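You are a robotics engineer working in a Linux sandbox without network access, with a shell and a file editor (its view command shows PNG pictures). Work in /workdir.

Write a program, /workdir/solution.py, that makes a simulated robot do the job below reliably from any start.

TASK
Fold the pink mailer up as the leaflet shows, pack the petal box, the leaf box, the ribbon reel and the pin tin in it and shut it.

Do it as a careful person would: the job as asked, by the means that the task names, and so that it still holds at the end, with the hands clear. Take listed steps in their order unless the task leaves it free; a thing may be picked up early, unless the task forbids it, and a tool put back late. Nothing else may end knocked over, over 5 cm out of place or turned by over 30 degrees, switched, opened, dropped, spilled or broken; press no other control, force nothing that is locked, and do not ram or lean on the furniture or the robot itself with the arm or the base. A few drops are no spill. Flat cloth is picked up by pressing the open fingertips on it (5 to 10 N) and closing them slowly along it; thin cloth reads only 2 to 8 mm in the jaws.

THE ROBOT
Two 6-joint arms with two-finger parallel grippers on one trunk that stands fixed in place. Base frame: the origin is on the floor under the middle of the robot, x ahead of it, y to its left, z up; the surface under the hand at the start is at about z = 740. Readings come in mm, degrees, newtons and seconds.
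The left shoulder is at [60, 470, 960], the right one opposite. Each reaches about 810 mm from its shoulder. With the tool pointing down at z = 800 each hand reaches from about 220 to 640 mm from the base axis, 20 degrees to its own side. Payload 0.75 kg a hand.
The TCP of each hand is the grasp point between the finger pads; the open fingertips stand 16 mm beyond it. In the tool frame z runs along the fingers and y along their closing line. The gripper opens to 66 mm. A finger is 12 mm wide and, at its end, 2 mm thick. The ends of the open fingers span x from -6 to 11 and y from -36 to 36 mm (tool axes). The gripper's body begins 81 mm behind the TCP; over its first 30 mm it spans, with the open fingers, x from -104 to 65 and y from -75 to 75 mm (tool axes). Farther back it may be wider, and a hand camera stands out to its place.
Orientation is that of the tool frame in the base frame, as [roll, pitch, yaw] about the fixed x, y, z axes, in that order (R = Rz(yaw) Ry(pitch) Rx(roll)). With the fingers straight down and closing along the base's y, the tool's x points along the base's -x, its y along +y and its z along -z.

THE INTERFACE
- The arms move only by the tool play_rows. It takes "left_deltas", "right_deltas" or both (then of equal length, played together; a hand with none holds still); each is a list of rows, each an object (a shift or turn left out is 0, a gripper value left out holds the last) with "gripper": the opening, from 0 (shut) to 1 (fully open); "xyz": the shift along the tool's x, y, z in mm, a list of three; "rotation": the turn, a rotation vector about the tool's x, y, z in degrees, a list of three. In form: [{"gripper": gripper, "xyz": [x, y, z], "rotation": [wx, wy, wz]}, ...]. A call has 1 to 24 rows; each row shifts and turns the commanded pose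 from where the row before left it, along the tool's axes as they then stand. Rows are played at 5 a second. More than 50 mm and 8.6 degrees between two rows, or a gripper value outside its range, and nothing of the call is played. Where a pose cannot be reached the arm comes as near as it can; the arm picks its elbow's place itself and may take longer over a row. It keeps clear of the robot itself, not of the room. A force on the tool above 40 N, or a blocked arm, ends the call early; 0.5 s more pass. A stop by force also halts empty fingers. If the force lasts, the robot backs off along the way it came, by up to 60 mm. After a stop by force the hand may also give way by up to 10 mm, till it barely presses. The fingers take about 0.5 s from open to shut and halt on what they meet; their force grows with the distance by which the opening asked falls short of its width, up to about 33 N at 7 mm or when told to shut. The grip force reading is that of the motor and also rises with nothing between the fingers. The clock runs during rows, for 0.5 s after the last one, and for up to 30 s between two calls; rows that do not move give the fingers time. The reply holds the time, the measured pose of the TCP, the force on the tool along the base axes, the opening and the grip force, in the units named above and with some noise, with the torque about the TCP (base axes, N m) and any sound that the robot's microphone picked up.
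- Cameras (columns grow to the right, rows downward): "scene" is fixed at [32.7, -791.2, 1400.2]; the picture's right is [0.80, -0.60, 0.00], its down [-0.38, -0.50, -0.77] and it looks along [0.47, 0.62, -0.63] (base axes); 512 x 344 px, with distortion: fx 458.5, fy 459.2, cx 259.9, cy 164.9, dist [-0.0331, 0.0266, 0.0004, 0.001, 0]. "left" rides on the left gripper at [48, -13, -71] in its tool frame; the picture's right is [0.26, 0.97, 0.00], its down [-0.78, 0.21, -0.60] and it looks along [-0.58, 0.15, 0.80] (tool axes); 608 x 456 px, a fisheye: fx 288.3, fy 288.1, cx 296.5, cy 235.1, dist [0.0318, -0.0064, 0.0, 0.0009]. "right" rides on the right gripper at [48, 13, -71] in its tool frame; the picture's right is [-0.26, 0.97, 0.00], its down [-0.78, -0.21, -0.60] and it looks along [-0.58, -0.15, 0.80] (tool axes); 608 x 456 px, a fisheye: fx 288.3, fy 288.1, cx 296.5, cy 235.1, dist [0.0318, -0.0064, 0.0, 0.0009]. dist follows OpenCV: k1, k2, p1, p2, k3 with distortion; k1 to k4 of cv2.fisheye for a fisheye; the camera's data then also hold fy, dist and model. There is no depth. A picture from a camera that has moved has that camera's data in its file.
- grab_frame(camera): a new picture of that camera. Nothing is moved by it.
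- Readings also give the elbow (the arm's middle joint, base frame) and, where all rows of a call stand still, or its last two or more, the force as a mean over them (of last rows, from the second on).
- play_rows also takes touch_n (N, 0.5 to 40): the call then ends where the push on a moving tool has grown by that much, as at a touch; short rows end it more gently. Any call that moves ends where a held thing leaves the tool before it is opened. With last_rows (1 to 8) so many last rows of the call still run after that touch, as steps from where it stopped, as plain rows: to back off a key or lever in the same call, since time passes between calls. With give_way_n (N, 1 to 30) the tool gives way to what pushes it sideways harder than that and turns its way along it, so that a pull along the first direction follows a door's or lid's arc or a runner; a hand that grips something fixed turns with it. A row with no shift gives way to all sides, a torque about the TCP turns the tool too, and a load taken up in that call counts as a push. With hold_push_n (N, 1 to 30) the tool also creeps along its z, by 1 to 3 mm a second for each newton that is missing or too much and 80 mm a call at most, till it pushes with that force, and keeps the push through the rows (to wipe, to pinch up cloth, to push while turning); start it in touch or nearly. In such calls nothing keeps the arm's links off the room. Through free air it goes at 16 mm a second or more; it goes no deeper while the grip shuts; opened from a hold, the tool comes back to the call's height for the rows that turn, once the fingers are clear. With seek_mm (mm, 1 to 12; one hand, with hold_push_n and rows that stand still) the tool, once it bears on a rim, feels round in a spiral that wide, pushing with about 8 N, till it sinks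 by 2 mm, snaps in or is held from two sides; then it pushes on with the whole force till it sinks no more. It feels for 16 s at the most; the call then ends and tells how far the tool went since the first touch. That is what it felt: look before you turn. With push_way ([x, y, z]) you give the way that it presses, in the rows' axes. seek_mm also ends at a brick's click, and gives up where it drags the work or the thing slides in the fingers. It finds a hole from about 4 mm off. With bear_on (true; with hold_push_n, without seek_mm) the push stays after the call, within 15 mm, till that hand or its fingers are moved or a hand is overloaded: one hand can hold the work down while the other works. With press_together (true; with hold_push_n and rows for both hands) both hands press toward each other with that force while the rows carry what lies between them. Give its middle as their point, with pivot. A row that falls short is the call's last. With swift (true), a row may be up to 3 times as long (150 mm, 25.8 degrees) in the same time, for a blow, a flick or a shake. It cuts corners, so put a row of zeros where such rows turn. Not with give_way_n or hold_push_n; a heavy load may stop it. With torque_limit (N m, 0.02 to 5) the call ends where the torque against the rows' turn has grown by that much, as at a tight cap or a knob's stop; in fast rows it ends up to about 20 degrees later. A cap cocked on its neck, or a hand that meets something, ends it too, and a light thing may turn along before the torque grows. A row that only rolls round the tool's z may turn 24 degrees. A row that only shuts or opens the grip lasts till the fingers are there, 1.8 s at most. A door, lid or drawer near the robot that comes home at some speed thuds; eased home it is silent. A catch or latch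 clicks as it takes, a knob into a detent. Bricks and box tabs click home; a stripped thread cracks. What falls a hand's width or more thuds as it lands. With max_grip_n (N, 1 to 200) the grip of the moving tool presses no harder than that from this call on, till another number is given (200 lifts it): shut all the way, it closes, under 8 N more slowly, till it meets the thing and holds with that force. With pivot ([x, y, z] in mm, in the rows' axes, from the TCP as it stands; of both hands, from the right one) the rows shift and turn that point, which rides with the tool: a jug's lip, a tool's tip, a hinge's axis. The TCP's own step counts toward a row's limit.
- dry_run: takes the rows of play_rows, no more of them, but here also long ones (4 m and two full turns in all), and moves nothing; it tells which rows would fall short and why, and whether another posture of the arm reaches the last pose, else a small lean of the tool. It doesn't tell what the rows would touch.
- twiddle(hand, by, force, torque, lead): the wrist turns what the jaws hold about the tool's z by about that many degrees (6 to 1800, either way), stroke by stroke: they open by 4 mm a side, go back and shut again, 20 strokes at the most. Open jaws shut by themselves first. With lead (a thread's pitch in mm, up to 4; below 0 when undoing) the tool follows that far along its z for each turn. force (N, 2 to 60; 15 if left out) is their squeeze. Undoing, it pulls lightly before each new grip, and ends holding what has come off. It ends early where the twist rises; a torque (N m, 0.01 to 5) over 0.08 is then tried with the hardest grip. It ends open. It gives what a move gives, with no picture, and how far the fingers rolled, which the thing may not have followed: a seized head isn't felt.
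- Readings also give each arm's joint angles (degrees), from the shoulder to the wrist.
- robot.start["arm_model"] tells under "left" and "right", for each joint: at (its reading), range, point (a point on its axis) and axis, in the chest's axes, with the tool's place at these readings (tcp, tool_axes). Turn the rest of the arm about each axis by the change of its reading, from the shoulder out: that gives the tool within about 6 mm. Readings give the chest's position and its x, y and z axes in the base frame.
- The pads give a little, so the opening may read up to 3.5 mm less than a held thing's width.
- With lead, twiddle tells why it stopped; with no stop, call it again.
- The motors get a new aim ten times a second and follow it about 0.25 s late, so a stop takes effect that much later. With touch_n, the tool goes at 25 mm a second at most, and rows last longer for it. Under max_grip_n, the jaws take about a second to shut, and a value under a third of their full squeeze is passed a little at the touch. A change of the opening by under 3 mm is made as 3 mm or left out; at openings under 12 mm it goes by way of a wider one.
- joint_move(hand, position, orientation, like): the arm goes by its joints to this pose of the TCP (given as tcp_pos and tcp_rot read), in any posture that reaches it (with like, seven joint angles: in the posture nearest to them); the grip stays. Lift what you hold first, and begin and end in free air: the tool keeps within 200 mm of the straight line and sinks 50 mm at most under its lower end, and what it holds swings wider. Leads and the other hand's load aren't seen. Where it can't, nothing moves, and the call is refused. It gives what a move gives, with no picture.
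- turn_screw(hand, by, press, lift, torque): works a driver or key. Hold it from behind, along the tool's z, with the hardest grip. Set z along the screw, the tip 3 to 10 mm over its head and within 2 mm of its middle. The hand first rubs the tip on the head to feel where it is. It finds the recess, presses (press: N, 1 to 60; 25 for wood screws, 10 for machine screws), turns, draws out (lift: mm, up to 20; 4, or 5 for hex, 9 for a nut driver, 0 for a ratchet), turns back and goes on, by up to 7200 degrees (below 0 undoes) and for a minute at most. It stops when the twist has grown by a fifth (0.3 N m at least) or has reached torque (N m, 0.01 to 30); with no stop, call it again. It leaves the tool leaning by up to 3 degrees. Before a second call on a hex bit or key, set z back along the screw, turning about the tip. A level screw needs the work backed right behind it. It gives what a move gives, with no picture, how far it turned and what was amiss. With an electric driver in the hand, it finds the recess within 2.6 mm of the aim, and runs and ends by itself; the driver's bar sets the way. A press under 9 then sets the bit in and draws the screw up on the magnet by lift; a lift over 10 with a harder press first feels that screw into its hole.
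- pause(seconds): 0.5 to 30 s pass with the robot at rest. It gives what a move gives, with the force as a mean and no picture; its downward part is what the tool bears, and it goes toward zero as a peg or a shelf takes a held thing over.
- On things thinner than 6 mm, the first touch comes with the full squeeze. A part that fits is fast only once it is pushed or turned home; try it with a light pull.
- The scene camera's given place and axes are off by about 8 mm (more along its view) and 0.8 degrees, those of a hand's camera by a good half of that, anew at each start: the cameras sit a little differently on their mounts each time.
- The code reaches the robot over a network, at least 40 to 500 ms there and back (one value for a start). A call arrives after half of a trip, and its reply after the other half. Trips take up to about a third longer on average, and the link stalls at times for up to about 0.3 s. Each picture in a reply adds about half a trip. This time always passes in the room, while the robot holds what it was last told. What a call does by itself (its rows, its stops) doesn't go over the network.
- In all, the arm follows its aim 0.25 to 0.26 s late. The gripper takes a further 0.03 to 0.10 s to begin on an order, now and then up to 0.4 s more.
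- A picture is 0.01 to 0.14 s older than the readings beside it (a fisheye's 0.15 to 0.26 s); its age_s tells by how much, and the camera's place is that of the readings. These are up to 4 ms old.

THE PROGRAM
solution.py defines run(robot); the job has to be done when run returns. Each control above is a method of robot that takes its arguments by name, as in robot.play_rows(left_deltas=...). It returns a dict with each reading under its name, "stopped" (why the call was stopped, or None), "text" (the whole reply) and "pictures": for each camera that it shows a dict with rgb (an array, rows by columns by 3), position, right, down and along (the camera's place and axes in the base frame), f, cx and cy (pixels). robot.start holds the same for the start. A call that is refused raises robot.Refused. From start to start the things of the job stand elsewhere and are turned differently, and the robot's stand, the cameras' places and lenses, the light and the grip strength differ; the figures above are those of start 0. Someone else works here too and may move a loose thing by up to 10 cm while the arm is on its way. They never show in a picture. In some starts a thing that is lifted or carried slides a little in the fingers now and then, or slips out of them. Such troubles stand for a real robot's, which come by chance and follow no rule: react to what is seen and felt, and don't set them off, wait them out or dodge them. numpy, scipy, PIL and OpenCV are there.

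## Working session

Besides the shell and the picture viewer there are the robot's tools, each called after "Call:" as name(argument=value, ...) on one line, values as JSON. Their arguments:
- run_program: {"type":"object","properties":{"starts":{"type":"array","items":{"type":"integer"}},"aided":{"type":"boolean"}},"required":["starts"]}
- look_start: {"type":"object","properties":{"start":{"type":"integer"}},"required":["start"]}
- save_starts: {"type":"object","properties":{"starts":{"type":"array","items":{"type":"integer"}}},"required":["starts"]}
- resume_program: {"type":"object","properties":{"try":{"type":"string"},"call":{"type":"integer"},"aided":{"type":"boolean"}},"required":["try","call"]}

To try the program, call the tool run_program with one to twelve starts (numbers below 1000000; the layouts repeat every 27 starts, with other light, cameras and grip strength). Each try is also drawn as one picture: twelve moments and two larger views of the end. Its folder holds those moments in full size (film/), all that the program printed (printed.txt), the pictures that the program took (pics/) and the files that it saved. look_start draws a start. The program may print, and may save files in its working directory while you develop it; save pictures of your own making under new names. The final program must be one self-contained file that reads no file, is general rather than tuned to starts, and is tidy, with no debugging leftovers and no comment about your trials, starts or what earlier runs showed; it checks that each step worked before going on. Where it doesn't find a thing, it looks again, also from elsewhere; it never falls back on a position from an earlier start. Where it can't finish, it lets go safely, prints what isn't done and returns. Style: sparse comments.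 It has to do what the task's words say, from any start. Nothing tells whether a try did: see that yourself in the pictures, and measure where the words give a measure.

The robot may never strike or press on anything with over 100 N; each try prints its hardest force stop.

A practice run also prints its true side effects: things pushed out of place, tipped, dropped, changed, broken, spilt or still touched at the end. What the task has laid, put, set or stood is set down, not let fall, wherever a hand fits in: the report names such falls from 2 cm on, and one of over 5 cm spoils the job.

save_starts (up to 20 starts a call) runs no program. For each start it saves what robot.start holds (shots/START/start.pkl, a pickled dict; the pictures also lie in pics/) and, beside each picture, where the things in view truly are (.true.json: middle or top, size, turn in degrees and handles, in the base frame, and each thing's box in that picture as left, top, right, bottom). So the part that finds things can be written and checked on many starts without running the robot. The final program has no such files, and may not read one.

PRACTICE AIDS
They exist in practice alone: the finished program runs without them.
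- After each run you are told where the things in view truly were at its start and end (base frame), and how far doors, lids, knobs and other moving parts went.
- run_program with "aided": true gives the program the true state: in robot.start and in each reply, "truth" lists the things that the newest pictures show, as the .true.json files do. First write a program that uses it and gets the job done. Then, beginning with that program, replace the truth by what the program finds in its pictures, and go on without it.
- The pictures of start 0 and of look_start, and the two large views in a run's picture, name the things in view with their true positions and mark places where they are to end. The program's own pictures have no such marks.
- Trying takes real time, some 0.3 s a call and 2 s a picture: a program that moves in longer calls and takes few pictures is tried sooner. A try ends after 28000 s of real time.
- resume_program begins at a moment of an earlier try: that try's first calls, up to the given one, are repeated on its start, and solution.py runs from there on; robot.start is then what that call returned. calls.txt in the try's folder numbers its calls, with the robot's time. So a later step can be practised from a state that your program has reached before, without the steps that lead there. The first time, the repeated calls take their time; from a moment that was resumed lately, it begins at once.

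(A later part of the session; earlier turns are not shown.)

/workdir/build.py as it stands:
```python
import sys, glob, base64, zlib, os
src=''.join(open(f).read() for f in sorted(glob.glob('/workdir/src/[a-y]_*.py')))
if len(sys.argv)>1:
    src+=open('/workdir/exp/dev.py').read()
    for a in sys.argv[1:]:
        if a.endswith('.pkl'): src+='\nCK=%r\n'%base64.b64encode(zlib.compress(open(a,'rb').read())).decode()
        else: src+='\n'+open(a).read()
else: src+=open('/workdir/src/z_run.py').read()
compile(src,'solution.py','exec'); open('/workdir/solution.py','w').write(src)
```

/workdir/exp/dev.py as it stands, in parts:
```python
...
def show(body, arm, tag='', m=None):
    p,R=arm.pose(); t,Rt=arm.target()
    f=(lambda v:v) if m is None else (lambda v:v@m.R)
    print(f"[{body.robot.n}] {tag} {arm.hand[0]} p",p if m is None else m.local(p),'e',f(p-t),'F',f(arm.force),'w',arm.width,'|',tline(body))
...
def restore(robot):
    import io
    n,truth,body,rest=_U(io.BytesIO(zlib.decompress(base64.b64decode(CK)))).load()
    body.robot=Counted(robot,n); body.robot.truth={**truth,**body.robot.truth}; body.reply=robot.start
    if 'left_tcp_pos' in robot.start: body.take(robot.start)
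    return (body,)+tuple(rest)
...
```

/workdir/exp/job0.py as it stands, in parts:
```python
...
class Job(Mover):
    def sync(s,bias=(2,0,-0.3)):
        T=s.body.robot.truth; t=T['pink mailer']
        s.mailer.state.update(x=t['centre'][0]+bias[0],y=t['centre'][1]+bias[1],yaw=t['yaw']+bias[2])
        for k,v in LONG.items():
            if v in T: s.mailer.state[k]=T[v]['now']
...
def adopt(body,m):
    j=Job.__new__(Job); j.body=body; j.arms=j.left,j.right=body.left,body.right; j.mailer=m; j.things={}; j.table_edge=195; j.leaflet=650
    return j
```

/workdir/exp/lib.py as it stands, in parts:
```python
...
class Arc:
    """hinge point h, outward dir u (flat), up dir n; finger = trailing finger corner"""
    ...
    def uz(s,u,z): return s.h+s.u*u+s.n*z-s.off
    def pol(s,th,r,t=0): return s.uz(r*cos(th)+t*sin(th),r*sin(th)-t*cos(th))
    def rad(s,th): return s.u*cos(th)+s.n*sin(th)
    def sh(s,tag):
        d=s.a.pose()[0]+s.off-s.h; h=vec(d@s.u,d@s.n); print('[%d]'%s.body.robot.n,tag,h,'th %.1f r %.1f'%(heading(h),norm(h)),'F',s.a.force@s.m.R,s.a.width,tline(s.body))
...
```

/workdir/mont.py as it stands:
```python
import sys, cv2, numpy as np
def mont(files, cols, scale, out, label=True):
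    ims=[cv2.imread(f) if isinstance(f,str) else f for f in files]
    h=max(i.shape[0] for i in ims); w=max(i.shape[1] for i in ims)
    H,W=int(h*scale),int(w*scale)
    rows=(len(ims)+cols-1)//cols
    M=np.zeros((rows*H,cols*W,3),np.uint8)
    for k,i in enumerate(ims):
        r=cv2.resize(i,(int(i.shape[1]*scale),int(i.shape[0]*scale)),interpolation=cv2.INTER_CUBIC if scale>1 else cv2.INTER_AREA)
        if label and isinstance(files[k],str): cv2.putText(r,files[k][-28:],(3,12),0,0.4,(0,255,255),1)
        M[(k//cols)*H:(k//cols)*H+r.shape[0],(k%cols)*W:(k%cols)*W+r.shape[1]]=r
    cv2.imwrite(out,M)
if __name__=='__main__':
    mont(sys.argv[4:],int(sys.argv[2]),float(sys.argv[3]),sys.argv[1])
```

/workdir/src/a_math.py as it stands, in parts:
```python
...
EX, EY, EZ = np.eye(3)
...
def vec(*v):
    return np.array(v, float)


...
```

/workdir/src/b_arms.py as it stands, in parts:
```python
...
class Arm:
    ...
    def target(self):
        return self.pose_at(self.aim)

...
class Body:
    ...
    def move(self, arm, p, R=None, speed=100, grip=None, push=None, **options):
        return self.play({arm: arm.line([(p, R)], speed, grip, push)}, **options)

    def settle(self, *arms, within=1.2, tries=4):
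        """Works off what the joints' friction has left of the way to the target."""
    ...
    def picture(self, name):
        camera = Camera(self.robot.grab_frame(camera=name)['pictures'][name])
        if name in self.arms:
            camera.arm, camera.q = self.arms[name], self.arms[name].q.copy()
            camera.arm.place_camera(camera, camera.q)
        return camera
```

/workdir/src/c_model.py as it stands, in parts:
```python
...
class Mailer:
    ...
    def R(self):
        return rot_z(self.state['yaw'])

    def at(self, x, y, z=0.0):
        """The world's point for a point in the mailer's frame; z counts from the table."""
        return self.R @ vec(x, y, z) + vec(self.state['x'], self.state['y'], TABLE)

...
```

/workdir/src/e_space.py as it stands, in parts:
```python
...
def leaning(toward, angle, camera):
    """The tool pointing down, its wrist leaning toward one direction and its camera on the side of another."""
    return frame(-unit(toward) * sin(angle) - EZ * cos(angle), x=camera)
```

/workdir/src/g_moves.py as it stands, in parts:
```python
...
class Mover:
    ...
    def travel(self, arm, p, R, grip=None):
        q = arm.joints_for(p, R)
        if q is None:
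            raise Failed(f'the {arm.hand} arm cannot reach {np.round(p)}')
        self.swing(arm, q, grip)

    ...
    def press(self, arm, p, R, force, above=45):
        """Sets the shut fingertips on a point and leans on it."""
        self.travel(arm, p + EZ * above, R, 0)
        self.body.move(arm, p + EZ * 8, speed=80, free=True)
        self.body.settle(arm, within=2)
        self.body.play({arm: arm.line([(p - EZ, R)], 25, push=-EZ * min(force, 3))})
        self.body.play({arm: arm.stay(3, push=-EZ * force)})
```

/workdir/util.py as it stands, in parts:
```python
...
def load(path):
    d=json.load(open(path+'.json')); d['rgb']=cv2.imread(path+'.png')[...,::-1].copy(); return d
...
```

```bash
cd /workdir; cat src/c_model.py src/e_space.py src/g_moves.py
```

```text
# ---------------------------------------------------------------- the mailer

# The mailer's frame: origin in the middle of the floor, x to the right, y toward the lid, z up.
CARD = 2.8
HALF_L, HALF_W, EAR_X, WALL_H, LID_L, WING_X = 88.3, 54.5, 85.0, 52.8, 105.4, 77.3


def mirrored(points):
    return [(-x, y) for x, y in reversed(points)]


def make_panels():
    """Name: parent, a point and the axis of its crease, outline on the flat blank, cut edges."""
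    notch = [(10.3 * cos(a), -107.7 + 10.3 * sin(a)) for a in (180, 135, 90, 45, 0)]
    flap = [(72.6, 212.7), (72.6, 240), (70.1, 249), (63, 256.9), (52, 260.5)]
    slots = [edge for x in (-81.8, 81.8) for y in (-28.6, 28.6) for edge in (
        [(x - 2.2, y - 10.5), (x - 2.2, y + 10.5)], [(x + 2.2, y + 10.5), (x + 2.2, y - 10.5)],
        [(x + 1.5, y - 11.4), (x - 1.5, y - 11.4)], [(x - 1.5, y + 11.4), (x + 1.5, y + 11.4)])]
    rim = [(-85, -107.7)] + notch + [(85, -107.7)]
    panels = {
        'floor': (None, None, None, [(-88.3, -54.5), (88.3, -54.5), (88.3, 54.5), (-88.3, 54.5)], slots),
        'front': ('floor', (0, -54.5), -EX, rim + [(85, -54.5), (-85, -54.5)], [rim]),
        'back': ('floor', (0, 54.5), EX, [(-85, 54.5), (85, 54.5), (85, 107.3), (-85, 107.3)], []),
        'lid': ('back', (0, 107.3), EX, [(-77.3, 107.3), (77.3, 107.3), (77.3, 212.7), (-77.3, 212.7)], []),
        'flap': ('lid', (0, 212.7), EX, flap + mirrored(flap), [flap + mirrored(flap)])}
    ear = [(85, 58), (131, 58), (135.5, 62), (135.5, 89.5), (110, 104), (85, 105.4)]
    front_ear = [(x, -y) for x, y in reversed(ear)]
    wing = [(77.3, 108.5), (84, 111), (91.6, 115), (100.1, 122.4), (110, 135), (121, 154), (121.1, 191.5), (77.3, 206.7)]
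    outer = [(88.3, -56), (141.4, -56), (141.4, 56), (88.3, 56)]
    inner = [(148.1, -51.7), (199.4, -48.9), (199.4, 48.9), (148.1, 51.7)]
    for name, parent, x, outline, cuts in (
            ('front ear', 'front', 85, front_ear, [front_ear]),
            ('back ear', 'back', 85, ear, [ear]),
            ('wing', 'lid', 77.3, wing, [wing[1:]]),
            ('outer', 'floor', 88.3, outer, [outer[:2], outer[2:]]),
            ('top', 'outer', 141.4, [(141.4, -52), (148.1, -51.7), (148.1, 51.7), (141.4, 52)], []),
            ('inner', 'top', 148.1, inner, [inner[:2] + [(199.4, -41)], [(199.4, -15), (199.4, 15)], [(199.4, 41)] + inner[2:]])):
        own = parent in ('outer', 'top')
        panels['right ' + name] = ('right ' * own + parent, (x, 0), -EY, outline, cuts)
        panels['left ' + name] = ('left ' * own + parent, (-x, 0), EY, mirrored(outline), [mirrored(c) for c in cuts])
    return panels


def edge_samples(cuts, spacing=4.0):
    points, normals = [], []
    for cut in cuts:
        for a, b in zip(np.array(cut[:-1], float), np.array(cut[1:], float)):
            n, t = max(1, int(norm(b - a) / spacing)), unit(b - a)
            points += [np.r_[a + (b - a) * (i + 0.5) / n, 0] for i in range(n)]
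            normals += [vec(t[1], -t[0], 0)] * n
    return np.reshape(points, (-1, 3)), np.reshape(normals, (-1, 3))


PANELS = make_panels()
CREASES = [name for name in PANELS if name != 'floor']
EDGES = {name: edge_samples(panel[4]) for name, panel in PANELS.items()}
FLAT_POINTS, FLAT_NORMALS = (np.concatenate([e[i] for e in EDGES.values()]) for i in (0, 1))


class Mailer:
    def __init__(self, x, y, yaw):
        self.state = dict.fromkeys(CREASES, 0.0)
        self.state.update(x=x, y=y, yaw=yaw)

    def frames(self, **changes):
        """For each panel, the turn and shift that take it from the flat blank to where it is."""
        s = {**self.state, **changes}
        out = {'floor': (rot_z(s['yaw']), vec(s['x'], s['y'], TABLE + CARD / 2))}
        for name in CREASES:
            parent, point, axis = PANELS[name][:3]
            R, p = out[parent]
            turn, point = rot(axis * s[name]), vec(*point, 0)
            out[name] = R @ turn, p + R @ (point - turn @ point)
        return out

    @property
    def R(self):
        return rot_z(self.state['yaw'])

    def at(self, x, y, z=0.0):
        """The world's point for a point in the mailer's frame; z counts from the table."""
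        return self.R @ vec(x, y, z) + vec(self.state['x'], self.state['y'], TABLE)

    def local(self, p):
        return (p - self.at(0, 0)) @ self.R


# ---------------------------------------------------------------- edges in pictures

def prepare(camera):
    if hasattr(camera, 'pink'):
        return
    rgb = camera.rgb.astype(np.float32)
    camera.light = rgb.sum(-1)
    camera.pink = np.maximum(rgb[..., 0] - rgb[..., 1], 0)
    dark = (cv2.blur(camera.light, (3, 3)) < 130).astype(np.uint8)
    camera.hidden = cv2.dilate(cv2.erode(dark, np.ones((13, 13))), np.ones((19, 19)))


def find_edges(camera, points, tangents, normals, reach):
    """Searches across each projected edge point for the place where pink ends."""
    prepare(camera)
    uv = camera.project(points)
    t = camera.project(points + tangents) - uv
    n = np.stack([t[:, 1], -t[:, 0]], 1) / (np.linalg.norm(t, axis=1)[:, None] + 1e-9)
    n *= np.sign(((camera.project(points + normals) - uv) * n).sum(1))[:, None]
    s = np.arange(-reach - 4, reach + 4.01, 0.5)
    grid = (uv[:, None] + n[:, None] * s[None, :, None]).transpose(2, 0, 1)[::-1]
    pink, light = (map_coordinates(image, grid, order=1) for image in (camera.pink, camera.light))
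    drop = -gaussian_filter1d(pink, 1.5, axis=1, order=1)
    k = (drop * np.exp(-0.5 * (s / (0.9 * reach)) ** 2))[:, 6:-6].argmax(1) + 6
    i = np.arange(len(points))
    before, peak, after = drop[i, k - 1], drop[i, k], drop[i, k + 1]
    found = uv + n * (s[k] + 0.5 * np.clip((before - after) / (2 * (before - 2 * peak + after) - 1e-9), -1, 1))[:, None]
    ok = (pink[i, k - 5] > 0.06 * light[i, k - 5]) & (peak > 1.5) & (peak >= np.maximum(before, after))
    ok &= np.minimum(pink[i, k + 2], pink[i, k + 5]) < 0.55 * pink[i, k - 5]
    ok &= (found > 4).all(1) & (found < camera.size - 5).all(1)
    ok &= map_coordinates(camera.hidden, found.T[::-1], order=0, cval=1) == 0
    return found, n, ok


def flat_edges(state):
    R = rot_z(state[2])
    normals = FLAT_NORMALS @ R.T
    return FLAT_POINTS @ R.T + vec(state[0], state[1], TABLE + CARD), np.cross(EZ, normals), normals


def solve(residuals, x, prior, spread, scale, rounds=4):
    """Robust least squares with a Gaussian prior; gives the solution, its residuals and its covariance."""
    x = x.copy()
    for _ in range(rounds):
        r = residuals(x)
        J = np.stack([(residuals(x + 0.02 * e) - r) / 0.02 for e in np.eye(len(x))], 1)
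        step = np.zeros(len(x))
        for _ in range(3):
            w = 1 / (scale ** 2 + (r + J @ step) ** 2)
            H = J.T @ (J * w[:, None]) + np.diag(spread ** -2.0)
            step = -np.linalg.solve(H, J.T @ (w * r) + (x - prior) / spread ** 2)
        x += step
        if np.abs(step).max() < 0.3:
            break
    return x, residuals(x), np.linalg.inv(H)


# ---------------------------------------------------------------- room for the hands

PLATE_X, PLATE_Z = 185.0, 875.0


def box_corners(xs, ys, zs):
    return np.array([(x, y, z) for x in xs for y in ys for z in zs], float) - TIP


def solid(corners):
    return corners, np.unique(ConvexHull(corners).equations.round(4), axis=0)


FINGER = np.array([(-1.5, 0, 16), (8.3, 0, 16), (-1.5, 2.3, 16), (8.3, 2.3, 16), (-31, 8, -65), (-31, 30, -65),
                   (28, 6, -45), (28, 26, -45), (-31, 8, -81), (28, 8, -81), (-31, 32, -81), (28, 32, -81)]) - TIP
FINGERS = solid(FINGER), solid(FINGER * (1, -1, 1))
CASING = [solid(box_corners(*spans)) for spans in (
    ((-40, 32), (-75, 75), (-81, -125)), ((-122, -40), (-24, 24), (-87, -153)),
    ((32, 67), (-28, 28), (-78, -112)), ((-42, 42), (-45, 45), (-125, -235)))]


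def casing_points():
    steps = np.linspace(0, 1, 6)
    weights = np.array([[a * b * c for a in (1 - u, u) for b in (1 - v, v) for c in (1 - w, w)]
                        for u in steps for v in steps for w in steps if {u, v, w} & {0, 1}])
    return np.concatenate([weights @ corners for corners, _ in CASING])


CASING_POINTS = casing_points()


def hand_points(pose, width):
    finger = np.concatenate([FINGER, (FINGER[:4] + FINGER[8:]) / 2, (3 * FINGER[:4] + FINGER[8:]) / 4]) + EY * width / 2
    return np.concatenate([CASING_POINTS, finger, finger * (1, -1, 1)]) @ pose[1].T + pose[0]


def gaps(pose, width, points):
    """About how far the points are from the fingers and from the rest of the hand."""
    local = (points - pose[0]) @ pose[1]
    local = local[np.abs(local - (0, 0, -120)).max(1) < 170]

    def gap(planes, points):
        return (points @ planes[:, :3].T + planes[:, 3]).max(1).min(initial=50)

    return (min(gap(planes, local - EY * s * width / 2) for (_, planes), s in zip(FINGERS, (1, -1))),
            min(gap(planes, local) for _, planes in CASING))


def panel_points(outline, spacing=8.0):
    outline = np.array(outline, np.float32)
    low, high = outline.min(0), outline.max(0)
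    grid = [(x, y) for x in np.arange(low[0] + 3, high[0], spacing) for y in np.arange(low[1] + 3, high[1], spacing)]
    inside = [(x, y, 0) for x, y in grid if cv2.pointPolygonTest(outline, (float(x), float(y)), False) > 0]
    return np.concatenate([inside, edge_samples([list(outline) + [outline[0]]], spacing / 2)[0]])


SURFACES = {name: panel_points(panel[3]) for name, panel in PANELS.items()}


def mailer_points(mailer, without=(), **changes):
    return np.concatenate([SURFACES[name] @ R.T + p for name, (R, p) in mailer.frames(**changes).items() if name not in without])


def plate_gap(arm, q, width):
    points = hand_points((forward(arm.hand, q)[0], forward(arm.hand, q)[1]), width) + forward(arm.hand, q)[1] @ TIP
    return np.maximum(points[:, 0] - PLATE_X, points[:, 2] - PLATE_Z).min()


def leaning(toward, angle, camera):
    """The tool pointing down, its wrist leaning toward one direction and its camera on the side of another."""
    return frame(-unit(toward) * sin(angle) - EZ * cos(angle), x=camera)


# ---------------------------------------------------------------- moving about

class Mover:
    """Takes the hands from place to place, clear of the mailer, the things, the leaflet and each other."""

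    def __init__(self, robot):
        self.body = Body(robot)
        self.arms = self.left, self.right = self.body.left, self.body.right
        self.mailer = None
        self.things = {}
        self.table_edge, self.leaflet = 250.0, 540.0

    def other(self, arm):
        return self.right if arm is self.left else self.left

    def obstacles(self, arm):
        other = self.other(arm)
        return (mailer_points(self.mailer) if self.mailer else np.zeros((0, 3))), hand_points(other.pose(), other.width)

    def room(self, arm, q, width, obstacles):
        """The least room that the hand has in this posture, beyond the margins that it needs."""
        pose = arm.pose_at(q)
        points = hand_points(pose, width)
        height = points[:, 2] - TABLE
        return min(min(gaps(pose, width, obstacles[0])) - 6, min(gaps(pose, width, obstacles[1])) - 20,
                   height.min() - 30, plate_gap(arm, q, width) - 5, (self.leaflet + 0.55 * height - points[:, 0]).min() - 15)

    def home(self, arm):
        return arm.joints_for(vec(310, 370 * arm.side, 950), frame(-EZ, x=-EX))

    def route(self, arm, goal, width):
        """Postures to swing through on the way to the goal."""
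        obstacles, start = self.obstacles(arm), arm.aim
        width = max(width, arm.width)

        def room(a, b):
            n = 2 + int(np.abs(b - a).max() / 4)
            return min(self.room(arm, a + (b - a) * t, width, obstacles) for t in np.linspace(0, 1, n))

        def exits(q):
            p, R = arm.pose_at(q)
            found = [arm.joints_for(p + shift, R, q) for shift in (
                EZ * 50, -R[:, 2] * 70 + EZ * 20, vec(0, 90 * arm.side, 70), vec(-20, 170 * arm.side, 90), EZ * 150)]
            return [f for f in found if f is not None]

        need = min(0, self.room(arm, start, width, obstacles), self.room(arm, goal, width, obstacles)) - 1
        if room(start, goal) >= need:
            return [goal]
        outs = [[]] + [[q] for q in exits(start) if room(start, q) >= need]
        ins = [[]] + [[q] for q in exits(goal) if room(q, goal) >= need]
        for via in ([], [self.home(arm)]):
            for a, b in sorted(((a, b) for a in range(len(outs)) for b in range(len(ins))), key=sum):
                middle = ([start] + outs[a])[-1:] + via + (ins[b] + [goal])[:1]
                if all(room(u, v) >= need for u, v in zip(middle, middle[1:])):
                    return outs[a] + via + ins[b] + [goal]
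        raise Failed(f'the {arm.hand} hand finds no clear way')

    def swing(self, arm, goal, grip=None):
        grip = arm.grip if grip is None else grip
        for q in self.route(arm, goal, grip):
            if not self.body.play({arm: arm.swing(q, 200, grip)}, free=True):
                raise Failed(f'the {arm.hand} hand was stopped on its way')

    def travel(self, arm, p, R, grip=None):
        q = arm.joints_for(p, R)
        if q is None:
            raise Failed(f'the {arm.hand} arm cannot reach {np.round(p)}')
        self.swing(arm, q, grip)

    def park(self, arm):
        self.swing(arm, self.home(arm))

    def withdraw(self, arm, shift, grip=None):
        self.body.play({arm: arm.stay(2, push=np.zeros(3), grip=grip)})
        self.body.move(arm, arm.target()[0] + shift, speed=80)

    def press(self, arm, p, R, force, above=45):
        """Sets the shut fingertips on a point and leans on it."""
        self.travel(arm, p + EZ * above, R, 0)
        self.body.move(arm, p + EZ * 8, speed=80, free=True)
        self.body.settle(arm, within=2)
        self.body.play({arm: arm.line([(p - EZ, R)], 25, push=-EZ * min(force, 3))})
        self.body.play({arm: arm.stay(3, push=-EZ * force)})
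```

```bash
cd /workdir; cat src/d_calib.py exp/dev.py exp/cal.py
```

```text
# ---------------------------------------------------------------- finding the blank, calibrating the arms

def pink_mask(rgb):
    r, g, b = cv2.blur(rgb.astype(np.float32), (3, 3)).transpose(2, 0, 1)
    light = r + g + b
    return (r - g > 0.055 * light) & (g > 0.45 * r) & (b > 0.82 * g) & (light > 130)


def green_mask(rgb):
    r, g, b = cv2.blur(rgb.astype(np.float32), (3, 3)).transpose(2, 0, 1)
    return (g - r > 0.02 * (r + g + b)) & (g > b)


def top_view(camera, image, xs, ys, z=TABLE):
    X, Y = np.meshgrid(xs, ys, indexing='ij')
    uv = camera.project(np.stack([X, Y, np.full_like(X, z)], -1)).astype(np.float32)
    return cv2.remap(image, uv[..., 0], uv[..., 1], cv2.INTER_LINEAR)


def match_blank(cameras, yaws, middle, reach, cell=5.0):
    """The place and turn at which the flat blank best covers pink and leaves the table green."""
    half = int(300 / cell)
    xs, ys = (c + cell * np.arange(-half - int(reach / cell), half + int(reach / cell) + 1) for c in middle[:2])
    evidence = sum(top_view(c, pink_mask(c.rgb).astype(np.float32) - green_mask(c.rgb), xs, ys) for c in cameras)
    best = (-np.inf,)
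    for yaw in yaws:
        shape = np.zeros((2 * half + 1, 2 * half + 1), np.uint8)
        for panel in PANELS.values():
            corners = np.array(panel[3]) @ rot_z(yaw)[:2, :2].T / cell + half
            cv2.fillPoly(shape, [np.round(corners[:, ::-1] * 16).astype(np.int32)], 1, shift=4)
        shape = 2.0 * shape - cv2.dilate(shape, np.ones((9, 9)))
        _, score, _, (j, i) = cv2.minMaxLoc(cv2.matchTemplate(evidence, shape.astype(np.float32), cv2.TM_CCORR))
        best = max(best, (score * cell ** 2, xs[i + half], ys[j + half], float(yaw)))
    return best[0], vec(*best[1:])


def align_camera(camera, blank):
    """Finds the flat blank's edges in one picture by moving the camera freely until they fit."""
    _, seen = match_blank([camera], blank[2] + np.arange(-18, 19, 2), blank, 60, 4.0)
    turn = rot_z(blank[2] - seen[2])
    p = turn @ (camera.p - vec(*seen[:2], 0)) + vec(*blank[:2], 0)
    R, x = turn @ camera.R, np.zeros(6)
    camera.p, camera.R = p, R
    points, tangents, normals = flat_edges(blank)
    for reach in (30, 20, 12, 8, 5, 3):
        found, n, ok = find_edges(camera, points, tangents, normals, reach)

        def residuals(x):
            camera.p, camera.R = p + x[:3], rot(x[3:]) @ R
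            return ((camera.project(points[ok]) - found[ok]) * n[ok]).sum(1)

        if ok.sum() < 50:
            return False
        x, r, _ = solve(residuals, x, np.zeros(6), vec(15, 15, 15, 4, 4, 4), reach / 6)
    good = np.abs(r) < 1
    keep = np.flatnonzero(ok)[good]
    camera.matches = keep, found[keep], n[keep]
    return good.mean() > 0.8 and good.sum() > 60


def finger_edges(width):
    """Points, tangents and inward points along the open fingers' outlines, in the tool's frame."""
    lines = (((-1.5, 0, 16.1), (-23.0, 5.9, -44.1), np.linspace(0.03, 1, 14)),
             ((8.3, 2.3, 16.1), (16.5, 19.4, -24.1), np.linspace(0.05, 1, 14)),
             ((-1.5, 0, 16.1), (8.3, 0, 16.1), np.linspace(0.2, 0.8, 5)))
    rows = []
    for mirror in (vec(1, 1, 1), vec(1, -1, 1)):
        for a, b, shares in lines:
            a, b, inside = ((vec(*v) + EY * width / 2) * mirror for v in (a, b, (4, 3, -4)))
            t = unit(b - a)
            rows += [(p, t, inside + t * ((p - inside) @ t)) for p in a + (b - a) * shares[:, None]]
    return np.array(rows).transpose(1, 0, 2)


def fit_mount(arm, cameras):
    """Where the hand's camera really sits, from how it sees the hand's own fingers."""
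    (p, R), x = arm.mount, np.zeros(6)
    points, tangents, inside = finger_edges(arm.width)
    camera, i = cameras[0], np.arange(len(points))
    for other in cameras:
        prepare(other)
    light = np.mean([other.light for other in cameras], 0)

    def seen(x, points):
        camera.p, camera.R = p + x[:3], rot(x[3:]) @ R
        return camera.project(points)

    for reach in (50, 40, 25, 15, 8, 4, 3):
        uv = seen(x, points)
        t = seen(x, points + tangents) - uv
        n = np.stack([t[:, 1], -t[:, 0]], 1) / np.linalg.norm(t, axis=1)[:, None]
        n *= np.sign(((uv - seen(x, inside)) * n).sum(1))[:, None]
        s = np.arange(-reach - 3, reach + 3.01, 0.5)
        v = map_coordinates(light, (uv[:, None] + n[:, None] * s[None, :, None]).transpose(2, 0, 1)[::-1], order=1, mode='nearest')
        rise = gaussian_filter1d(v, 1.5, axis=1, order=1)
        k = (rise / (np.roll(v, 5, 1) + 30) * np.exp(-0.5 * (s / reach) ** 2))[:, 6:-6].argmax(1) + 6
        k += np.stack([rise[i, k + j] for j in range(-2, 3)], 1).argmax(1) - 2
        before, peak, after = rise[i, k - 1], rise[i, k], rise[i, k + 1]
        found = uv + n * (s[k] + 0.5 * np.clip((before - after) / (2 * (before - 2 * peak + after) - 1e-9), -1, 1))[:, None]
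        x, r, _ = solve(lambda x: ((seen(x, points) - found) * n).sum(1)[peak > 5] / 2, x, np.zeros(6),
                        vec(4, 4, 5, 0.3, 0.3, 0.3), reach / 10)
    arm.mount = p + x[:3], rot(x[3:]) @ R
    return float(np.median(np.abs(r)) * 2)


def fit_arms(arms, cameras, blank, mounts):
    """Joint offsets, camera mounts and the blank's place from the edges found in all pictures."""
    def residuals(x):
        for arm, mount, own in zip(arms, mounts, (x[3:15], x[15:])):
            arm.offset = own[:6].copy()
            arm.mount = mount[0] + own[6:9], rot(own[9:]) @ mount[1]
        points, out = flat_edges(x[:3])[0], []
        for camera in cameras:
            camera.arm.place_camera(camera, camera.q)
            keep, found, n = camera.matches
            out.append(((camera.project(points[keep]) - found) * n).sum(1) / 6)
        return np.concatenate(out)

    prior = np.r_[blank, np.zeros(24)]
    spread = np.r_[30, 30, 5, [1, 1, 1, 3, 3, 6, 0.3, 0.3, 0.3, 0.25, 0.25, 0.25] * 2]
    x = prior
    for scale in (3, 0.6, 0.2):
        x, r, _ = solve(residuals, x, prior, spread, scale, 6)
    return x[:3], float(np.median(np.abs(r)) * 6)


# ---- development harness
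import pickle, base64, zlib
np.set_printoptions(precision=1, suppress=True, linewidth=200)
class Counted:
    def __init__(s, robot, n=0):
        s._r=robot; s.n=n; s.start=robot.start; s.Refused=robot.Refused; s.truth={}; s.note(robot.start); s.log=[]
    def note(s, r):
        for t in r.get('truth') or []: s.truth[t['name'].replace('pink mailer ','')]=t
    def __getattr__(s, name):
        if name.startswith('_'): raise AttributeError(name)
        def call(**kw):
            r=getattr(s._r,name)(**kw); s.n+=1; s.note(r)
            extra={k:v for k,v in r.items() if not k.startswith(('left','right','chest')) and k not in ('stopped','text','time_s','truth','pictures','taken')}
            if extra: print('   [%d]'%s.n, extra)
            return r
        return call
SHORT={'front wall':'F','back wall':'B','lid':'L','tuck flap':'T'}
for _s in HANDS:
    for _k,_v in {'front ear':'fe','back ear':'be','outer wall':'o','wall top':'t','inner wall':'i','lid wing':'w'}.items(): SHORT[_s+' '+_k]=_s[0].upper()+_v
def tline(body):
    T=body.robot.truth; now={t['name'].replace('pink mailer ','') for t in body.reply.get('truth') or []}
    m=T.get('pink mailer')
    return ('' if m is None else "M%.0f,%.0f,%.0f %.0f t%.0f "%(*m['centre'],m['yaw'],m['tilt']))+' '.join("%s=%.1f"%(v,T[k]["now"]) for k,v in SHORT.items() if k in now and abs(T[k]['now'])>0.6)
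def show(body, arm, tag='', m=None):
    p,R=arm.pose(); t,Rt=arm.target()
    f=(lambda v:v) if m is None else (lambda v:v@m.R)
    print(f"[{body.robot.n}] {tag} {arm.hand[0]} p",p if m is None else m.local(p),'e',f(p-t),'F',f(arm.force),'w',arm.width,'|',tline(body))
def save(name, body, *rest):
    r=body.robot; reply=body.reply; body.robot=None; body.reply=None
    pickle.dump((r.n,r.truth,body,rest),open(f'ck_{name}.pkl','wb')); body.robot=r; body.reply=reply; print('checkpoint',name,'call',r.n)
class _U(pickle.Unpickler):
    def find_class(s, mod, name):
        return globals()[name] if name in ('Body','Arm','Mailer','Job','Camera','Thing','Droop','Mover') else super().find_class(mod,name)
def restore(robot):
    import io
    n,truth,body,rest=_U(io.BytesIO(zlib.decompress(base64.b64decode(CK)))).load()
    body.robot=Counted(robot,n); body.robot.truth={**truth,**body.robot.truth}; body.reply=robot.start
    if 'left_tcp_pos' in robot.start: body.take(robot.start)
    return (body,)+tuple(rest)
import sys as _sys, types as _types
_m=_sys.modules.setdefault('devmod',_types.ModuleType('devmod'))
for _c in ('Body','Arm','Mailer','Job','Camera','Thing','Droop','Mover'):
    if _c in globals(): globals()[_c].__module__='devmod'; setattr(_m,_c,globals()[_c])
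DOWN=frame(-EZ,x=-EX)
def calibrate(body):
    arms=[body.left,body.right]
    for a in arms: body.jump(a,a.joints_for(vec(300,380*a.side,980),DOWN))
    sc,blank=match_blank([body.picture('scene')],range(-180,180,4),(350,0),200)
    C=[]
    for a in arms:
        s=a.side; y=blank[1]*0.5; own=[]
        for p,z,x in [([380,30*s,880],[0.2,-0.3*s,-1],[-1,0,0]),([330,0,850],[0.2,-0.3*s,-1],[-1,s,0]),([320,20*s,815],[0.0,-0.7*s,-1],[0,s,0]),([300,50*s,830],[0,0,-1],[1,s,0]),([290,50*s,830],[-0.25,0,-1],[-1,0,0]),
                      ([330,120*s,810],[0,0.1*s,-1],[-1,-0.6*s,0]),([370,80*s,830],[0.6,0,-1],[-1,0,0])]:
            q=a.joints_for(vec(*p)+y*EY,frame(z,x=x))
            if q is None: print('skip',p); continue
            body.play({a:a.swing(q,200)},rest=1,free=True)
            own.append(body.picture(a.hand))
        print('mount res',fit_mount(a,own))
        for c in own:
            a.place_camera(c,c.q)
            if align_camera(c,blank): C.append(c)
        body.play({a:a.swing(a.joints_for(vec(300,380*a.side,940),DOWN),200)},free=True)
    mounts=[a.mount for a in arms]
    blank,res=fit_arms(arms,C,blank,mounts); np.set_printoptions(precision=2); print('blank',blank,res,len(C),[(a.offset,a.mount[0]-m[0]) for a,m in zip(arms,mounts)])
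    np.set_printoptions(precision=1); pickle.dump((C,blank,mounts),open('calpics.pkl','wb')) if False else 0
    return Mailer(*blank)
```

```bash
cd /workdir; cat exp/lib.py exp/job0.py exp/e8.py util.py; ls runs v | head -100
```

```text
def tool(m,z,y=None,x=None):
    return m.R@frame(z,x=x,y=y)
def go(body,a,p,R,grip=None,up=70,speed=180):
    q=a.joints_for(p+[0,0,up],R,None)
    if q is None: raise Failed('no reach %s'%p)
    body.play({a:a.swing(q,speed,grip)},free=True)
def rise(body,a,dz=80,grip=None):
    p,R=a.pose(); body.play({a:a.line([(a.target()[0],None)],push=[0,0,0])+[]}); body.move(a,a.target()[0]+[0,0,dz],grip=grip)
def hold(body,m,a,x,y,R,f=12):
    go(body,a,m.at(x,y,30),R,0); body.move(a,m.at(x,y,12),free=True); body.settle(a,within=2)
    body.move(a,m.at(x,y,3),speed=30); body.play({a:a.stay(3,push=[0,0,-f])}); show(body,a,'hold',m)
class Arc:
    """hinge point h, outward dir u (flat), up dir n; finger = trailing finger corner"""
    def __init__(s,body,a,m,h,u,tilt,w,xdir):
        s.body,s.a,s.m=body,a,m; s.h=m.at(*h); s.u=m.R@vec(*u); s.n=EZ; s.xdir=m.R@vec(*xdir); s.set(tilt,w)
    def set(s,tilt,w):
        s.R=frame(-s.u*sin(tilt)-s.n*cos(tilt),x=s.xdir); s.w=w; y=s.R[:,1]; s.off=y*np.sign(y@s.u)*w/2
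    def uz(s,u,z): return s.h+s.u*u+s.n*z-s.off
    def pol(s,th,r,t=0): return s.uz(r*cos(th)+t*sin(th),r*sin(th)-t*cos(th))
    def rad(s,th): return s.u*cos(th)+s.n*sin(th)
    def sh(s,tag):
        d=s.a.pose()[0]+s.off-s.h; h=vec(d@s.u,d@s.n); print('[%d]'%s.body.robot.n,tag,h,'th %.1f r %.1f'%(heading(h),norm(h)),'F',s.a.force@s.m.R,s.a.width,tline(s.body))
    def pry(s,r,ths,f=5):
        body,a=s.body,s.a
        go(body,a,s.uz(r+5,20),s.R,s.w); print(a.q)
        body.move(a,s.uz(r+5,5),free=True); body.settle(a)
        body.move(a,s.uz(r+5,-1),speed=20,push=-3*EZ); s.sh('down')
        body.move(a,s.pol(0,r,0.8),speed=20,push=-s.u*f-EZ); s.sh('push')
        for th in ths:
            body.move(a,s.pol(th,r,0.8),speed=30,push=-s.rad(th)*f); s.sh(th)
        body.move(a,s.pol(th,r+10),speed=40,push=[0,0,0]); s.sh('off')
    def path(s,pts,speed=50,each=False):
        if each:
            for p in pts: s.body.play({s.a:s.a.line([(s.pol(*p),s.R)],speed,s.w)}); s.sh(p)
        else: s.body.play({s.a:s.a.line([(s.pol(*p),s.R) for p in pts],speed,s.w)}); s.sh(pts[-1])
def dry(body,a,poses):
    rows=[]; c=a.command
    for p,R in poses:
        n=(p-R@TIP,R); rows.append({'xyz':(c[1].T@(n[0]-c[0])).tolist(),'rotation':rotvec(c[1].T@n[1]).tolist()}); c=n
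    return body.robot._r.dry_run(**{a.hand+'_deltas':rows})
SIZES={'petal box':(70,48,18),'leaf box':(66,36,17),'ribbon reel':(50,50,18),'pin tin':(43,43,17)}
LONG={'front':'front wall','back':'back wall','lid':'lid','flap':'tuck flap'}
for _s in HANDS:
    for _k,_v in {'front ear':'front ear','back ear':'back ear','outer':'outer wall','top':'wall top','inner':'inner wall','wing':'lid wing'}.items(): LONG[_s+' '+_k]=_s+' '+_v
class Job(Mover):
    def sync(s,bias=(2,0,-0.3)):
        T=s.body.robot.truth; t=T['pink mailer']
        s.mailer.state.update(x=t['centre'][0]+bias[0],y=t['centre'][1]+bias[1],yaw=t['yaw']+bias[2])
        for k,v in LONG.items():
            if v in T: s.mailer.state[k]=T[v]['now']
    def carry(s,arm,name,to,yaw):
        b=s.body; t=b.robot.truth[name]; p=vec(t['centre'][0]+2,t['centre'][1],TABLE+5); w=SIZES[name][1]
        a=t['yaw'] if 'box' in name else 180
        best=min((a,a+180),key=lambda a:abs(arm.joints_for(p,frame(-EZ,x=[cos(a),sin(a),0]))[5]))
        R=frame(-EZ,x=[cos(best),sin(best),0]); s.travel(arm,p+EZ*50,R,66); b.move(arm,p+EZ*20,free=True); b.settle(arm); b.move(arm,p,speed=40)
        b.play({arm:arm.stay(3,grip=0)},max_grip_n=8); show(b,arm,'grasp'); print(b.reply[arm.hand+'_grasp_force'])
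        b.move(arm,p+EZ*50); s.travel(arm,vec(*to,TABLE+55),R); b.move(arm,vec(*to,TABLE+12)); b.move(arm,vec(*to,TABLE+3),speed=20)
        b.play({arm:arm.stay(3,grip=66)},max_grip_n=200); b.move(arm,vec(*to,TABLE+60))
    def drag(s,pl,pr,goal,f=5):
        b,m=s.body,s.mailer; a0=vec(*[m.state[k] for k in ('x','y','yaw')]); pts={s.left:pl,s.right:pr}
        Rs={a:leaning(EY*a.side,25,-EX) for a in s.arms}
        for a in s.arms: s.press(a,m.at(*pts[a],3),Rs[a],f); show(b,a,'press',m)
        n=12; plans={a:[] for a in s.arms}
        for a in s.arms: plans[a]=a.line([(Mailer(*(a0+(vec(*goal)-a0)*(i+1)/n)).at(*pts[a],2),Rs[a]) for i in range(n)],1000)
        b.play({a:[x for x in plans[a][:n] for _ in (0,1)]+plans[a][n:] for a in s.arms})
        for a in s.arms: show(b,a,'dragged')
        b.play({a:a.stay(2,push=[0,0,0]) for a in s.arms}); b.play({a:a.line([(a.target()[0]+EZ*50,None)]) for a in s.arms})
def adopt(body,m):
    j=Job.__new__(Job); j.body=body; j.arms=j.left,j.right=body.left,body.right; j.mailer=m; j.things={}; j.table_edge=195; j.leaflet=650
    return j
def run(robot):
    body,m=restore(robot); L,R=body.left,body.right; j=adopt(body,m); body.picture('scene')
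    j.carry(R,'pin tin',(480,-400),0); j.carry(R,'leaf box',(330,-400),0)
    j.drag((-110,-30),(65,135),(345,30,-143))
    for a in j.arms: j.park(a)
    body.picture('scene'); body.play({L:L.stay(1)}); j.sync(); print(tline(body)); save('p1',body,m)
import glob, json, pickle, sys, time
for f in sorted(glob.glob('/workdir/src/[a-y]_*.py')): exec(compile(open(f).read(),f,'exec'))
from mont import mont
np.set_printoptions(precision=1, suppress=True, linewidth=200)
def load(path):
    d=json.load(open(path+'.json')); d['rgb']=cv2.imread(path+'.png')[...,::-1].copy(); return d
def rpy(r): return Rotation.from_euler('xyz', r, degrees=True).as_matrix()
def truth(s):
    th={}
    for c in ['scene','left','right']:
        for t in json.load(open(f'/workdir/shots/{s}/pics/000_{c}.true.json'))['things']: th[t['name']]=t
    return th
runs:
003_start15
004_start15
004_start17
005_start17
006_start17
007_start17
008_start17
009_start17
010_start17
011_start17
012_start17
013_start17
014_start17
015_start17
016_start17
017_start17

v:
a.png
b.png
```

View /workdir/start0/pics/000_scene.png

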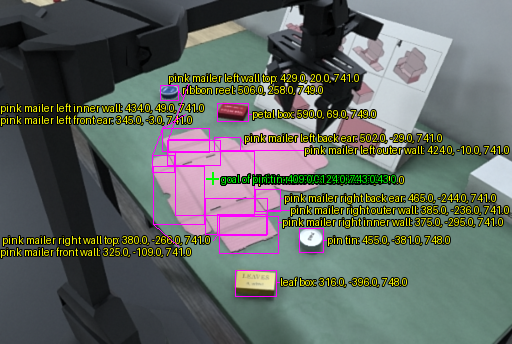

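```bash
cd /workdir; ls runs/017_start17 runs/017_start17/pics runs/017_start17/film; cat mont.py; python3 -c "
import json
d=json.load(open('shots/17/pics/000_scene.true.json'))
for t in d['things']: print(t)
print({k:v for k,v in d.items() if k!='things'})
"
```

```text
runs/017_start17:
calls.txt
ck_p1.pkl
film
film.png
pics
printed.txt
solution.py

runs/017_start17/film:
00_67s.png
01_68s.png
02_81s.png
03_87s.png
04_95s.png
05_100s.png
06_115s.png
07_121s.png
08_128s.png
09_139s.png
10_149s.png
11_150s.png

runs/017_start17/pics:
047_scene.json
047_scene.png
102_scene.json
102_scene.png
import sys, cv2, numpy as np
def mont(files, cols, scale, out, label=True):
    ims=[cv2.imread(f) if isinstance(f,str) else f for f in files]
    h=max(i.shape[0] for i in ims); w=max(i.shape[1] for i in ims)
    H,W=int(h*scale),int(w*scale)
    rows=(len(ims)+cols-1)//cols
    M=np.zeros((rows*H,cols*W,3),np.uint8)
    for k,i in enumerate(ims):
        r=cv2.resize(i,(int(i.shape[1]*scale),int(i.shape[0]*scale)),interpolation=cv2.INTER_CUBIC if scale>1 else cv2.INTER_AREA)
        if label and isinstance(files[k],str): cv2.putText(r,files[k][-28:],(3,12),0,0.4,(0,255,255),1)
        M[(k//cols)*H:(k//cols)*H+r.shape[0],(k%cols)*W:(k%cols)*W+r.shape[1]]=r
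    cv2.imwrite(out,M)
if __name__=='__main__':
    mont(sys.argv[4:],int(sys.argv[2]),float(sys.argv[3]),sys.argv[1])
{'name': 'pink mailer', 'centre': [313.0, 48.0, 741.0], 'size': [176.0, 109.0, 3.0], 'yaw': -88.0, 'tilt': 0, 'foot_top_z': [740.0, 743.0], 'box': [273, 180, 339, 238]}
{'name': 'petal box', 'centre': [377.0, 341.0, 749.0], 'size': [70.0, 48.0, 18.0], 'yaw': -130.0, 'tilt': 0, 'foot_top_z': [740.0, 758.0], 'box': [205, 271, 250, 309]}
{'name': 'pink mailer inside', 'top': [317.0, 48.0, 743.0], 'size': [132.0, 82.0], 'yaw': -88.0}
{'name': 'leaf box', 'centre': [284.0, -254.0, 748.0], 'size': [66.0, 36.0, 17.0], 'yaw': -111.0, 'tilt': 0, 'foot_top_z': [740.0, 757.0], 'box': [338, 135, 362, 153]}
{'name': 'ribbon reel', 'centre': [543.0, 245.0, 749.0], 'size': [50.0, 50.0, 18.0], 'yaw': -92.0, 'tilt': 0, 'foot_top_z': [740.0, 758.0], 'box': [168, 220, 192, 242]}
{'name': 'pin tin', 'centre': [466.0, -199.0, 748.0], 'size': [43.0, 43.0, 17.0], 'yaw': -123.0, 'tilt': 0, 'foot_top_z': [740.0, 757.0], 'box': [277, 135, 292, 146]}
{'name': 'pink mailer left inner wall', 'centre': [307.0, 222.0, 741.0], 'handles': [[307.0, 241.0, 741.0]], 'moves': 'turns', 'axis': [1.0, 0.03, 0.0], 'pivot': [308.0, 196.0, 741.0], 'now': 0.0, 'shut_open': [90.0, 0.0], 'box': [258, 243, 313, 275]}
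{'name': 'pink mailer left wall top', 'centre': [308.0, 193.0, 741.0], 'moves': 'turns', 'axis': [1.0, 0.03, 0.0], 'pivot': [308.0, 190.0, 741.0], 'now': 0.0, 'shut_open': [90.0, 0.0], 'box': [266, 241, 314, 256]}
{'name': 'pink mailer left outer wall', 'centre': [309.0, 163.0, 741.0], 'moves': 'turns', 'axis': [1.0, 0.03, 0.0], 'pivot': [310.0, 137.0, 741.0], 'now': -0.0, 'shut_open': [90.0, 0.0], 'box': [265, 225, 321, 255]}
{'name': 'pink mailer left back ear', 'centre': [389.0, 160.0, 741.0], 'handles': [[384.0, 178.0, 741.0]], 'moves': 'turns', 'axis': [1.0, 0.03, 0.0], 'pivot': [392.0, 136.0, 741.0], 'now': 0.0, 'shut_open': [90.0, 0.0], 'box': [250, 218, 273, 238]}
{'name': 'pink mailer right wall top', 'centre': [318.0, -96.0, 741.0], 'moves': 'turns', 'axis': [-1.0, -0.03, 0.0], 'pivot': [318.0, -93.0, 741.0], 'now': 0.0, 'shut_open': [90.0, 0.0], 'box': [305, 167, 343, 178]}
{'name': 'pink mailer right inner wall', 'centre': [319.0, -126.0, 741.0], 'handles': [[320.0, -144.0, 741.0]], 'moves': 'turns', 'axis': [-1.0, -0.03, 0.0], 'pivot': [318.0, -100.0, 741.0], 'now': 0.0, 'shut_open': [90.0, 0.0], 'box': [305, 158, 346, 176]}
{'name': 'pink mailer right front ear', 'centre': [237.0, -63.0, 741.0], 'handles': [[242.0, -82.0, 741.0]], 'moves': 'turns', 'axis': [-1.0, -0.03, 0.0], 'pivot': [234.0, -39.0, 741.0], 'now': -0.0, 'shut_open': [90.0, 0.0], 'box': [341, 179, 361, 195]}
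{'name': 'pink mailer right outer wall', 'centre': [317.0, -67.0, 741.0], 'moves': 'turns', 'axis': [-1.0, -0.03, 0.0], 'pivot': [316.0, -40.0, 741.0], 'now': -0.0, 'shut_open': [90.0, 0.0], 'box': [297, 169, 344, 190]}
{'name': 'pink mailer left front ear', 'centre': [230.0, 154.0, 741.0], 'handles': [[233.0, 173.0, 741.0]], 'moves': 'turns', 'axis': [1.0, 0.03, 0.0], 'pivot': [229.0, 130.0, 741.0], 'now': -0.0, 'shut_open': [90.0, 0.0], 'box': [318, 236, 346, 258]}
{'name': 'pink mailer left lid wing', 'centre': [471.0, 150.0, 741.0], 'handles': [[482.0, 167.0, 741.0]], 'moves': 'turns', 'axis': [1.0, 0.03, 0.0], 'pivot': [469.0, 131.0, 741.0], 'now': 0.0, 'shut_open': [90.0, 0.0], 'box': [213, 205, 252, 223]}
{'time_s': 0.0}
```

```bash
cd /workdir; cat > exp/e9.py <<'E'
def run(robot):
    body,m=restore(robot); L,R=body.left,body.right; j=adopt(body,m); j.sync()
    j.press(R,m.at(10,10,3),leaning(m.R@vec(0.7,0.7,0),30,-EX),15); show(body,R,'hold',m)
    A=Arc(body,L,m,(-30,-54.5,1.4),(0,-1,0),18,30,(1,0,0)); r=53.2
    j.travel(L,A.uz(r+5,45),A.R,30); print(L.q)
    body.move(L,A.uz(r+5,5),free=True); body.settle(L)
    body.move(L,A.uz(r+5,-2),speed=20,push=-2.5*EZ); A.sh('down')
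    body.move(L,A.uz(r,-1.6),speed=20,push=-A.u*5-1.5*EZ); A.sh('push')
    for th in (8,16,25,35,45):
        body.move(L,A.pol(th,r,0.8),speed=30,push=-A.rad(th)*5); A.sh(th)
    for th,d,f in ((55,4,3),(66,9,1.5),(80,12,0),(95,12,0),(107,12,0)):
        body.move(L,A.pol(th,r-d,1.4),speed=30,push=-A.rad(th)*f+A.rad(th+90)*2); A.sh(th)
    body.picture('scene')
    body.move(L,A.pol(80,r-12,1.4),speed=40,push=[0,0,0]); A.sh('back')
    body.move(L,L.target()[0]+EZ*40); A.sh('up')
    body.picture('scene')
E
python3 build.py exp/lib.py exp/job0.py exp/e9.py runs/017_start17/ck_p1.pkl
```

```text
(no output)
```

Call:
resume_program(try="runs/017_start17", call=82, aided=true)

```text
start 17: the program ran to its end; ended at 187 s after 24 calls; force stops 0; side effects: kit box is still touched; picture: runs/018_start17/film.png
truly, at the start (base frame, mm): pink mailer middle [313.0, 48.0, 741.0], turned -88.0 degrees; petal box middle [377.0, 341.0, 749.0], turned -130.0 degrees; pink mailer inside top [317.0, 48.0, 743.0], turned -88.0 degrees; leaf box middle [284.0, -254.0, 748.0], turned -111.0 degrees; ribbon reel middle [543.0, 245.0, 749.0], turned -92.0 degrees; pin tin middle [466.0, -199.0, 748.0], turned -123.0 degrees; pink mailer left inner wall middle [307.0, 222.0, 741.0], turned to 0.0 degrees (shut 90.0, open 0.0); pink mailer left wall top middle [308.0, 193.0, 741.0], turned to 0.0 degrees (shut 90.0, open 0.0); pink mailer left outer wall middle [309.0, 163.0, 741.0], turned to -0.0 degrees (shut 90.0, open 0.0); pink mailer left back ear middle [389.0, 160.0, 741.0], turned to 0.0 degrees (shut 90.0, open 0.0); pink mailer right wall top middle [318.0, -96.0, 741.0], turned to 0.0 degrees (shut 90.0, open 0.0); pink mailer right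 inner wall middle [319.0, -126.0, 741.0], turned to 0.0 degrees (shut 90.0, open 0.0); pink mailer right front ear middle [237.0, -63.0, 741.0], turned to -0.0 degrees (shut 90.0, open 0.0); pink mailer right outer wall middle [317.0, -67.0, 741.0], turned to -0.0 degrees (shut 90.0, open 0.0); pink mailer left front ear middle [230.0, 154.0, 741.0], turned to -0.0 degrees (shut 90.0, open 0.0); pink mailer left lid wing middle [471.0, 150.0, 741.0], turned to 0.0 degrees (shut 90.0, open 0.0)
truly, at the end (base frame, mm): pink mailer middle [354.0, 22.0, 741.0], turned -130.0 degrees; petal box middle [377.0, 341.0, 749.0], turned -130.0 degrees; pink mailer inside top [357.0, 19.0, 743.0], turned -130.0 degrees; leaf box middle [330.0, -400.0, 748.0], turned -111.0 degrees; ribbon reel middle [543.0, 245.0, 749.0], turned -92.0 degrees; pin tin middle [480.0, -401.0, 748.0], turned -123.0 degrees; pink mailer back wall middle [416.0, -31.0, 741.0], turned to 0.0 degrees (shut 90.0, open 0.0); pink mailer front wall middle [293.0, 74.0, 742.0], turned to 0.5 degrees (shut 90.0, open 0.0); pink mailer right outer wall middle [280.0, -66.0, 742.0], turned to 0.0 degrees (shut 90.0, open 0.0); pink mailer right back ear middle [345.0, -113.0, 742.0], turned to 0.0 degrees (shut 90.0, open 0.0); pink mailer left front ear middle [364.0, 156.0, 742.0], turned to 0.0 degrees (shut 90.0, open 0.0); pink mailer left outer wall middle [429.0, 109.0, 742.0], turned to 0.0 degrees (shut 90.0, open 0.0); pink mailer right wall top middle [260.0, -88.0, 742.0], turned to -0.0 degrees (shut 90.0, open 0.0); pink mailer right front ear middle [223.0, -9.0, 742.0], turned to 0.0 degrees (shut 90.0, open 0.0); pink mailer left back ear middle [486.0, 53.0, 742.0], turned to 0.1 degrees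 (shut 90.0, open 0.0); pink mailer lid middle [477.0, -82.0, 742.0], turned to 0.0 degrees (shut 90.0, open 0.0)
truly, parts that move: pink mailer left inner wall turns from 90 (shut) to 0 (open) degrees: 0 at the start, 0 to 0 on the way, -0 at the end; pink mailer left wall top turns from 90 (shut) to 0 (open) degrees: 0 at the start, 0 to 0.1 on the way, 0.1 at the end; pink mailer left outer wall turns from 90 (shut) to 0 (open) degrees: -0 at the start, -0 to -0 on the way, 0 at the end; pink mailer left back ear turns from 90 (shut) to 0 (open) degrees: 0 at the start, 0 to 0.1 on the way, 0.1 at the end; pink mailer right wall top turns from 90 (shut) to 0 (open) degrees: 0 at the start, 0 to 0 on the way, -0 at the end; pink mailer right inner wall turns from 90 (shut) to 0 (open) degrees: 0 at the start, 0 to 0 on the way, -0 at the end; pink mailer right front ear turns from 90 (shut) to 0 (open) degrees: -0 at the start, -0 to -0 on the way, 0 at the end; pink mailer right outer wall turns from 90 (shut) to 0 (open) degrees: -0 at the start, -0 to -0 on the way, 0 at the end
[88] hold r p [10.5 10.1  3.4] e [0.5 0.1 1.4] F [-0.  -0.4 19. ] w 0.0 | M354,22,741 -130 t0 
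[ 59.2  22.2 115.  -14.7  28.3 109.9]
[91] down [59.3  0.7] th 0.7 r 59.3 F [-1.1 -4.1 16.5] 30.2 M354,22,741 -130 t0 
[92] push [51.2  1. ] th 1.1 r 51.2 F [  1.1 -13.1   8.9] 30.9 M354,22,741 -130 t0 
[93] 8 [51.3  4.1] th 4.6 r 51.5 F [ 1.7 -3.5 -6.1] 30.7 M354,22,741 -130 t0 F=3.5
[94] 16 [44.7 14.7] th 18.1 r 47.1 F [ 0.5 -0.4 -4.1] 30.0 M354,22,741 -130 t0 
[95] 25 [42.7 21.5] th 26.7 r 47.9 F [ 1.  -1.4 -4.1] 30.0 M354,22,741 -130 t0 
[96] 35 [40.4 27.8] th 34.5 r 49.0 F [ 1.1 -0.8 -4.3] 30.0 M354,22,741 -130 t0 
[97] 45 [36.9 33.6] th 42.3 r 49.9 F [ 0.   0.1 -3.1] 30.0 M354,22,741 -130 t0 
[98] 55 [24.8 40.1] th 58.3 r 47.1 F [-0.7 -3.2  1. ] 30.0 M354,22,741 -130 t0 
[99] 66 [16.3 41. ] th 68.3 r 44.1 F [-1.7 -5.4  1.4] 30.0 M354,22,741 -130 t0 
[100] 80 [ 6.1 43.5] th 82.0 r 44.0 F [-0.9 -6.2  1.3] 30.0 M354,22,741 -130 t0 
[101] 95 [-4.5 43.3] th 96.0 r 43.5 F [-1.9 -5.7  2.1] 30.0 M354,22,741 -130 t0 
[102] 107 [-12.2  40.9] th 106.7 r 42.7 F [-1.1 -5.9  1.5] 30.0 M354,22,741 -130 t0 
[104] back [ 9.6 38.1] th 75.9 r 39.3 F [ 0.8  6.5 -3. ] 30.0 M354,22,741 -130 t0 
[105] up [12.6 77.3] th 80.7 r 78.3 F [-0.9  0.6 -3.6] 30.0 M354,22,741 -130 t0
```

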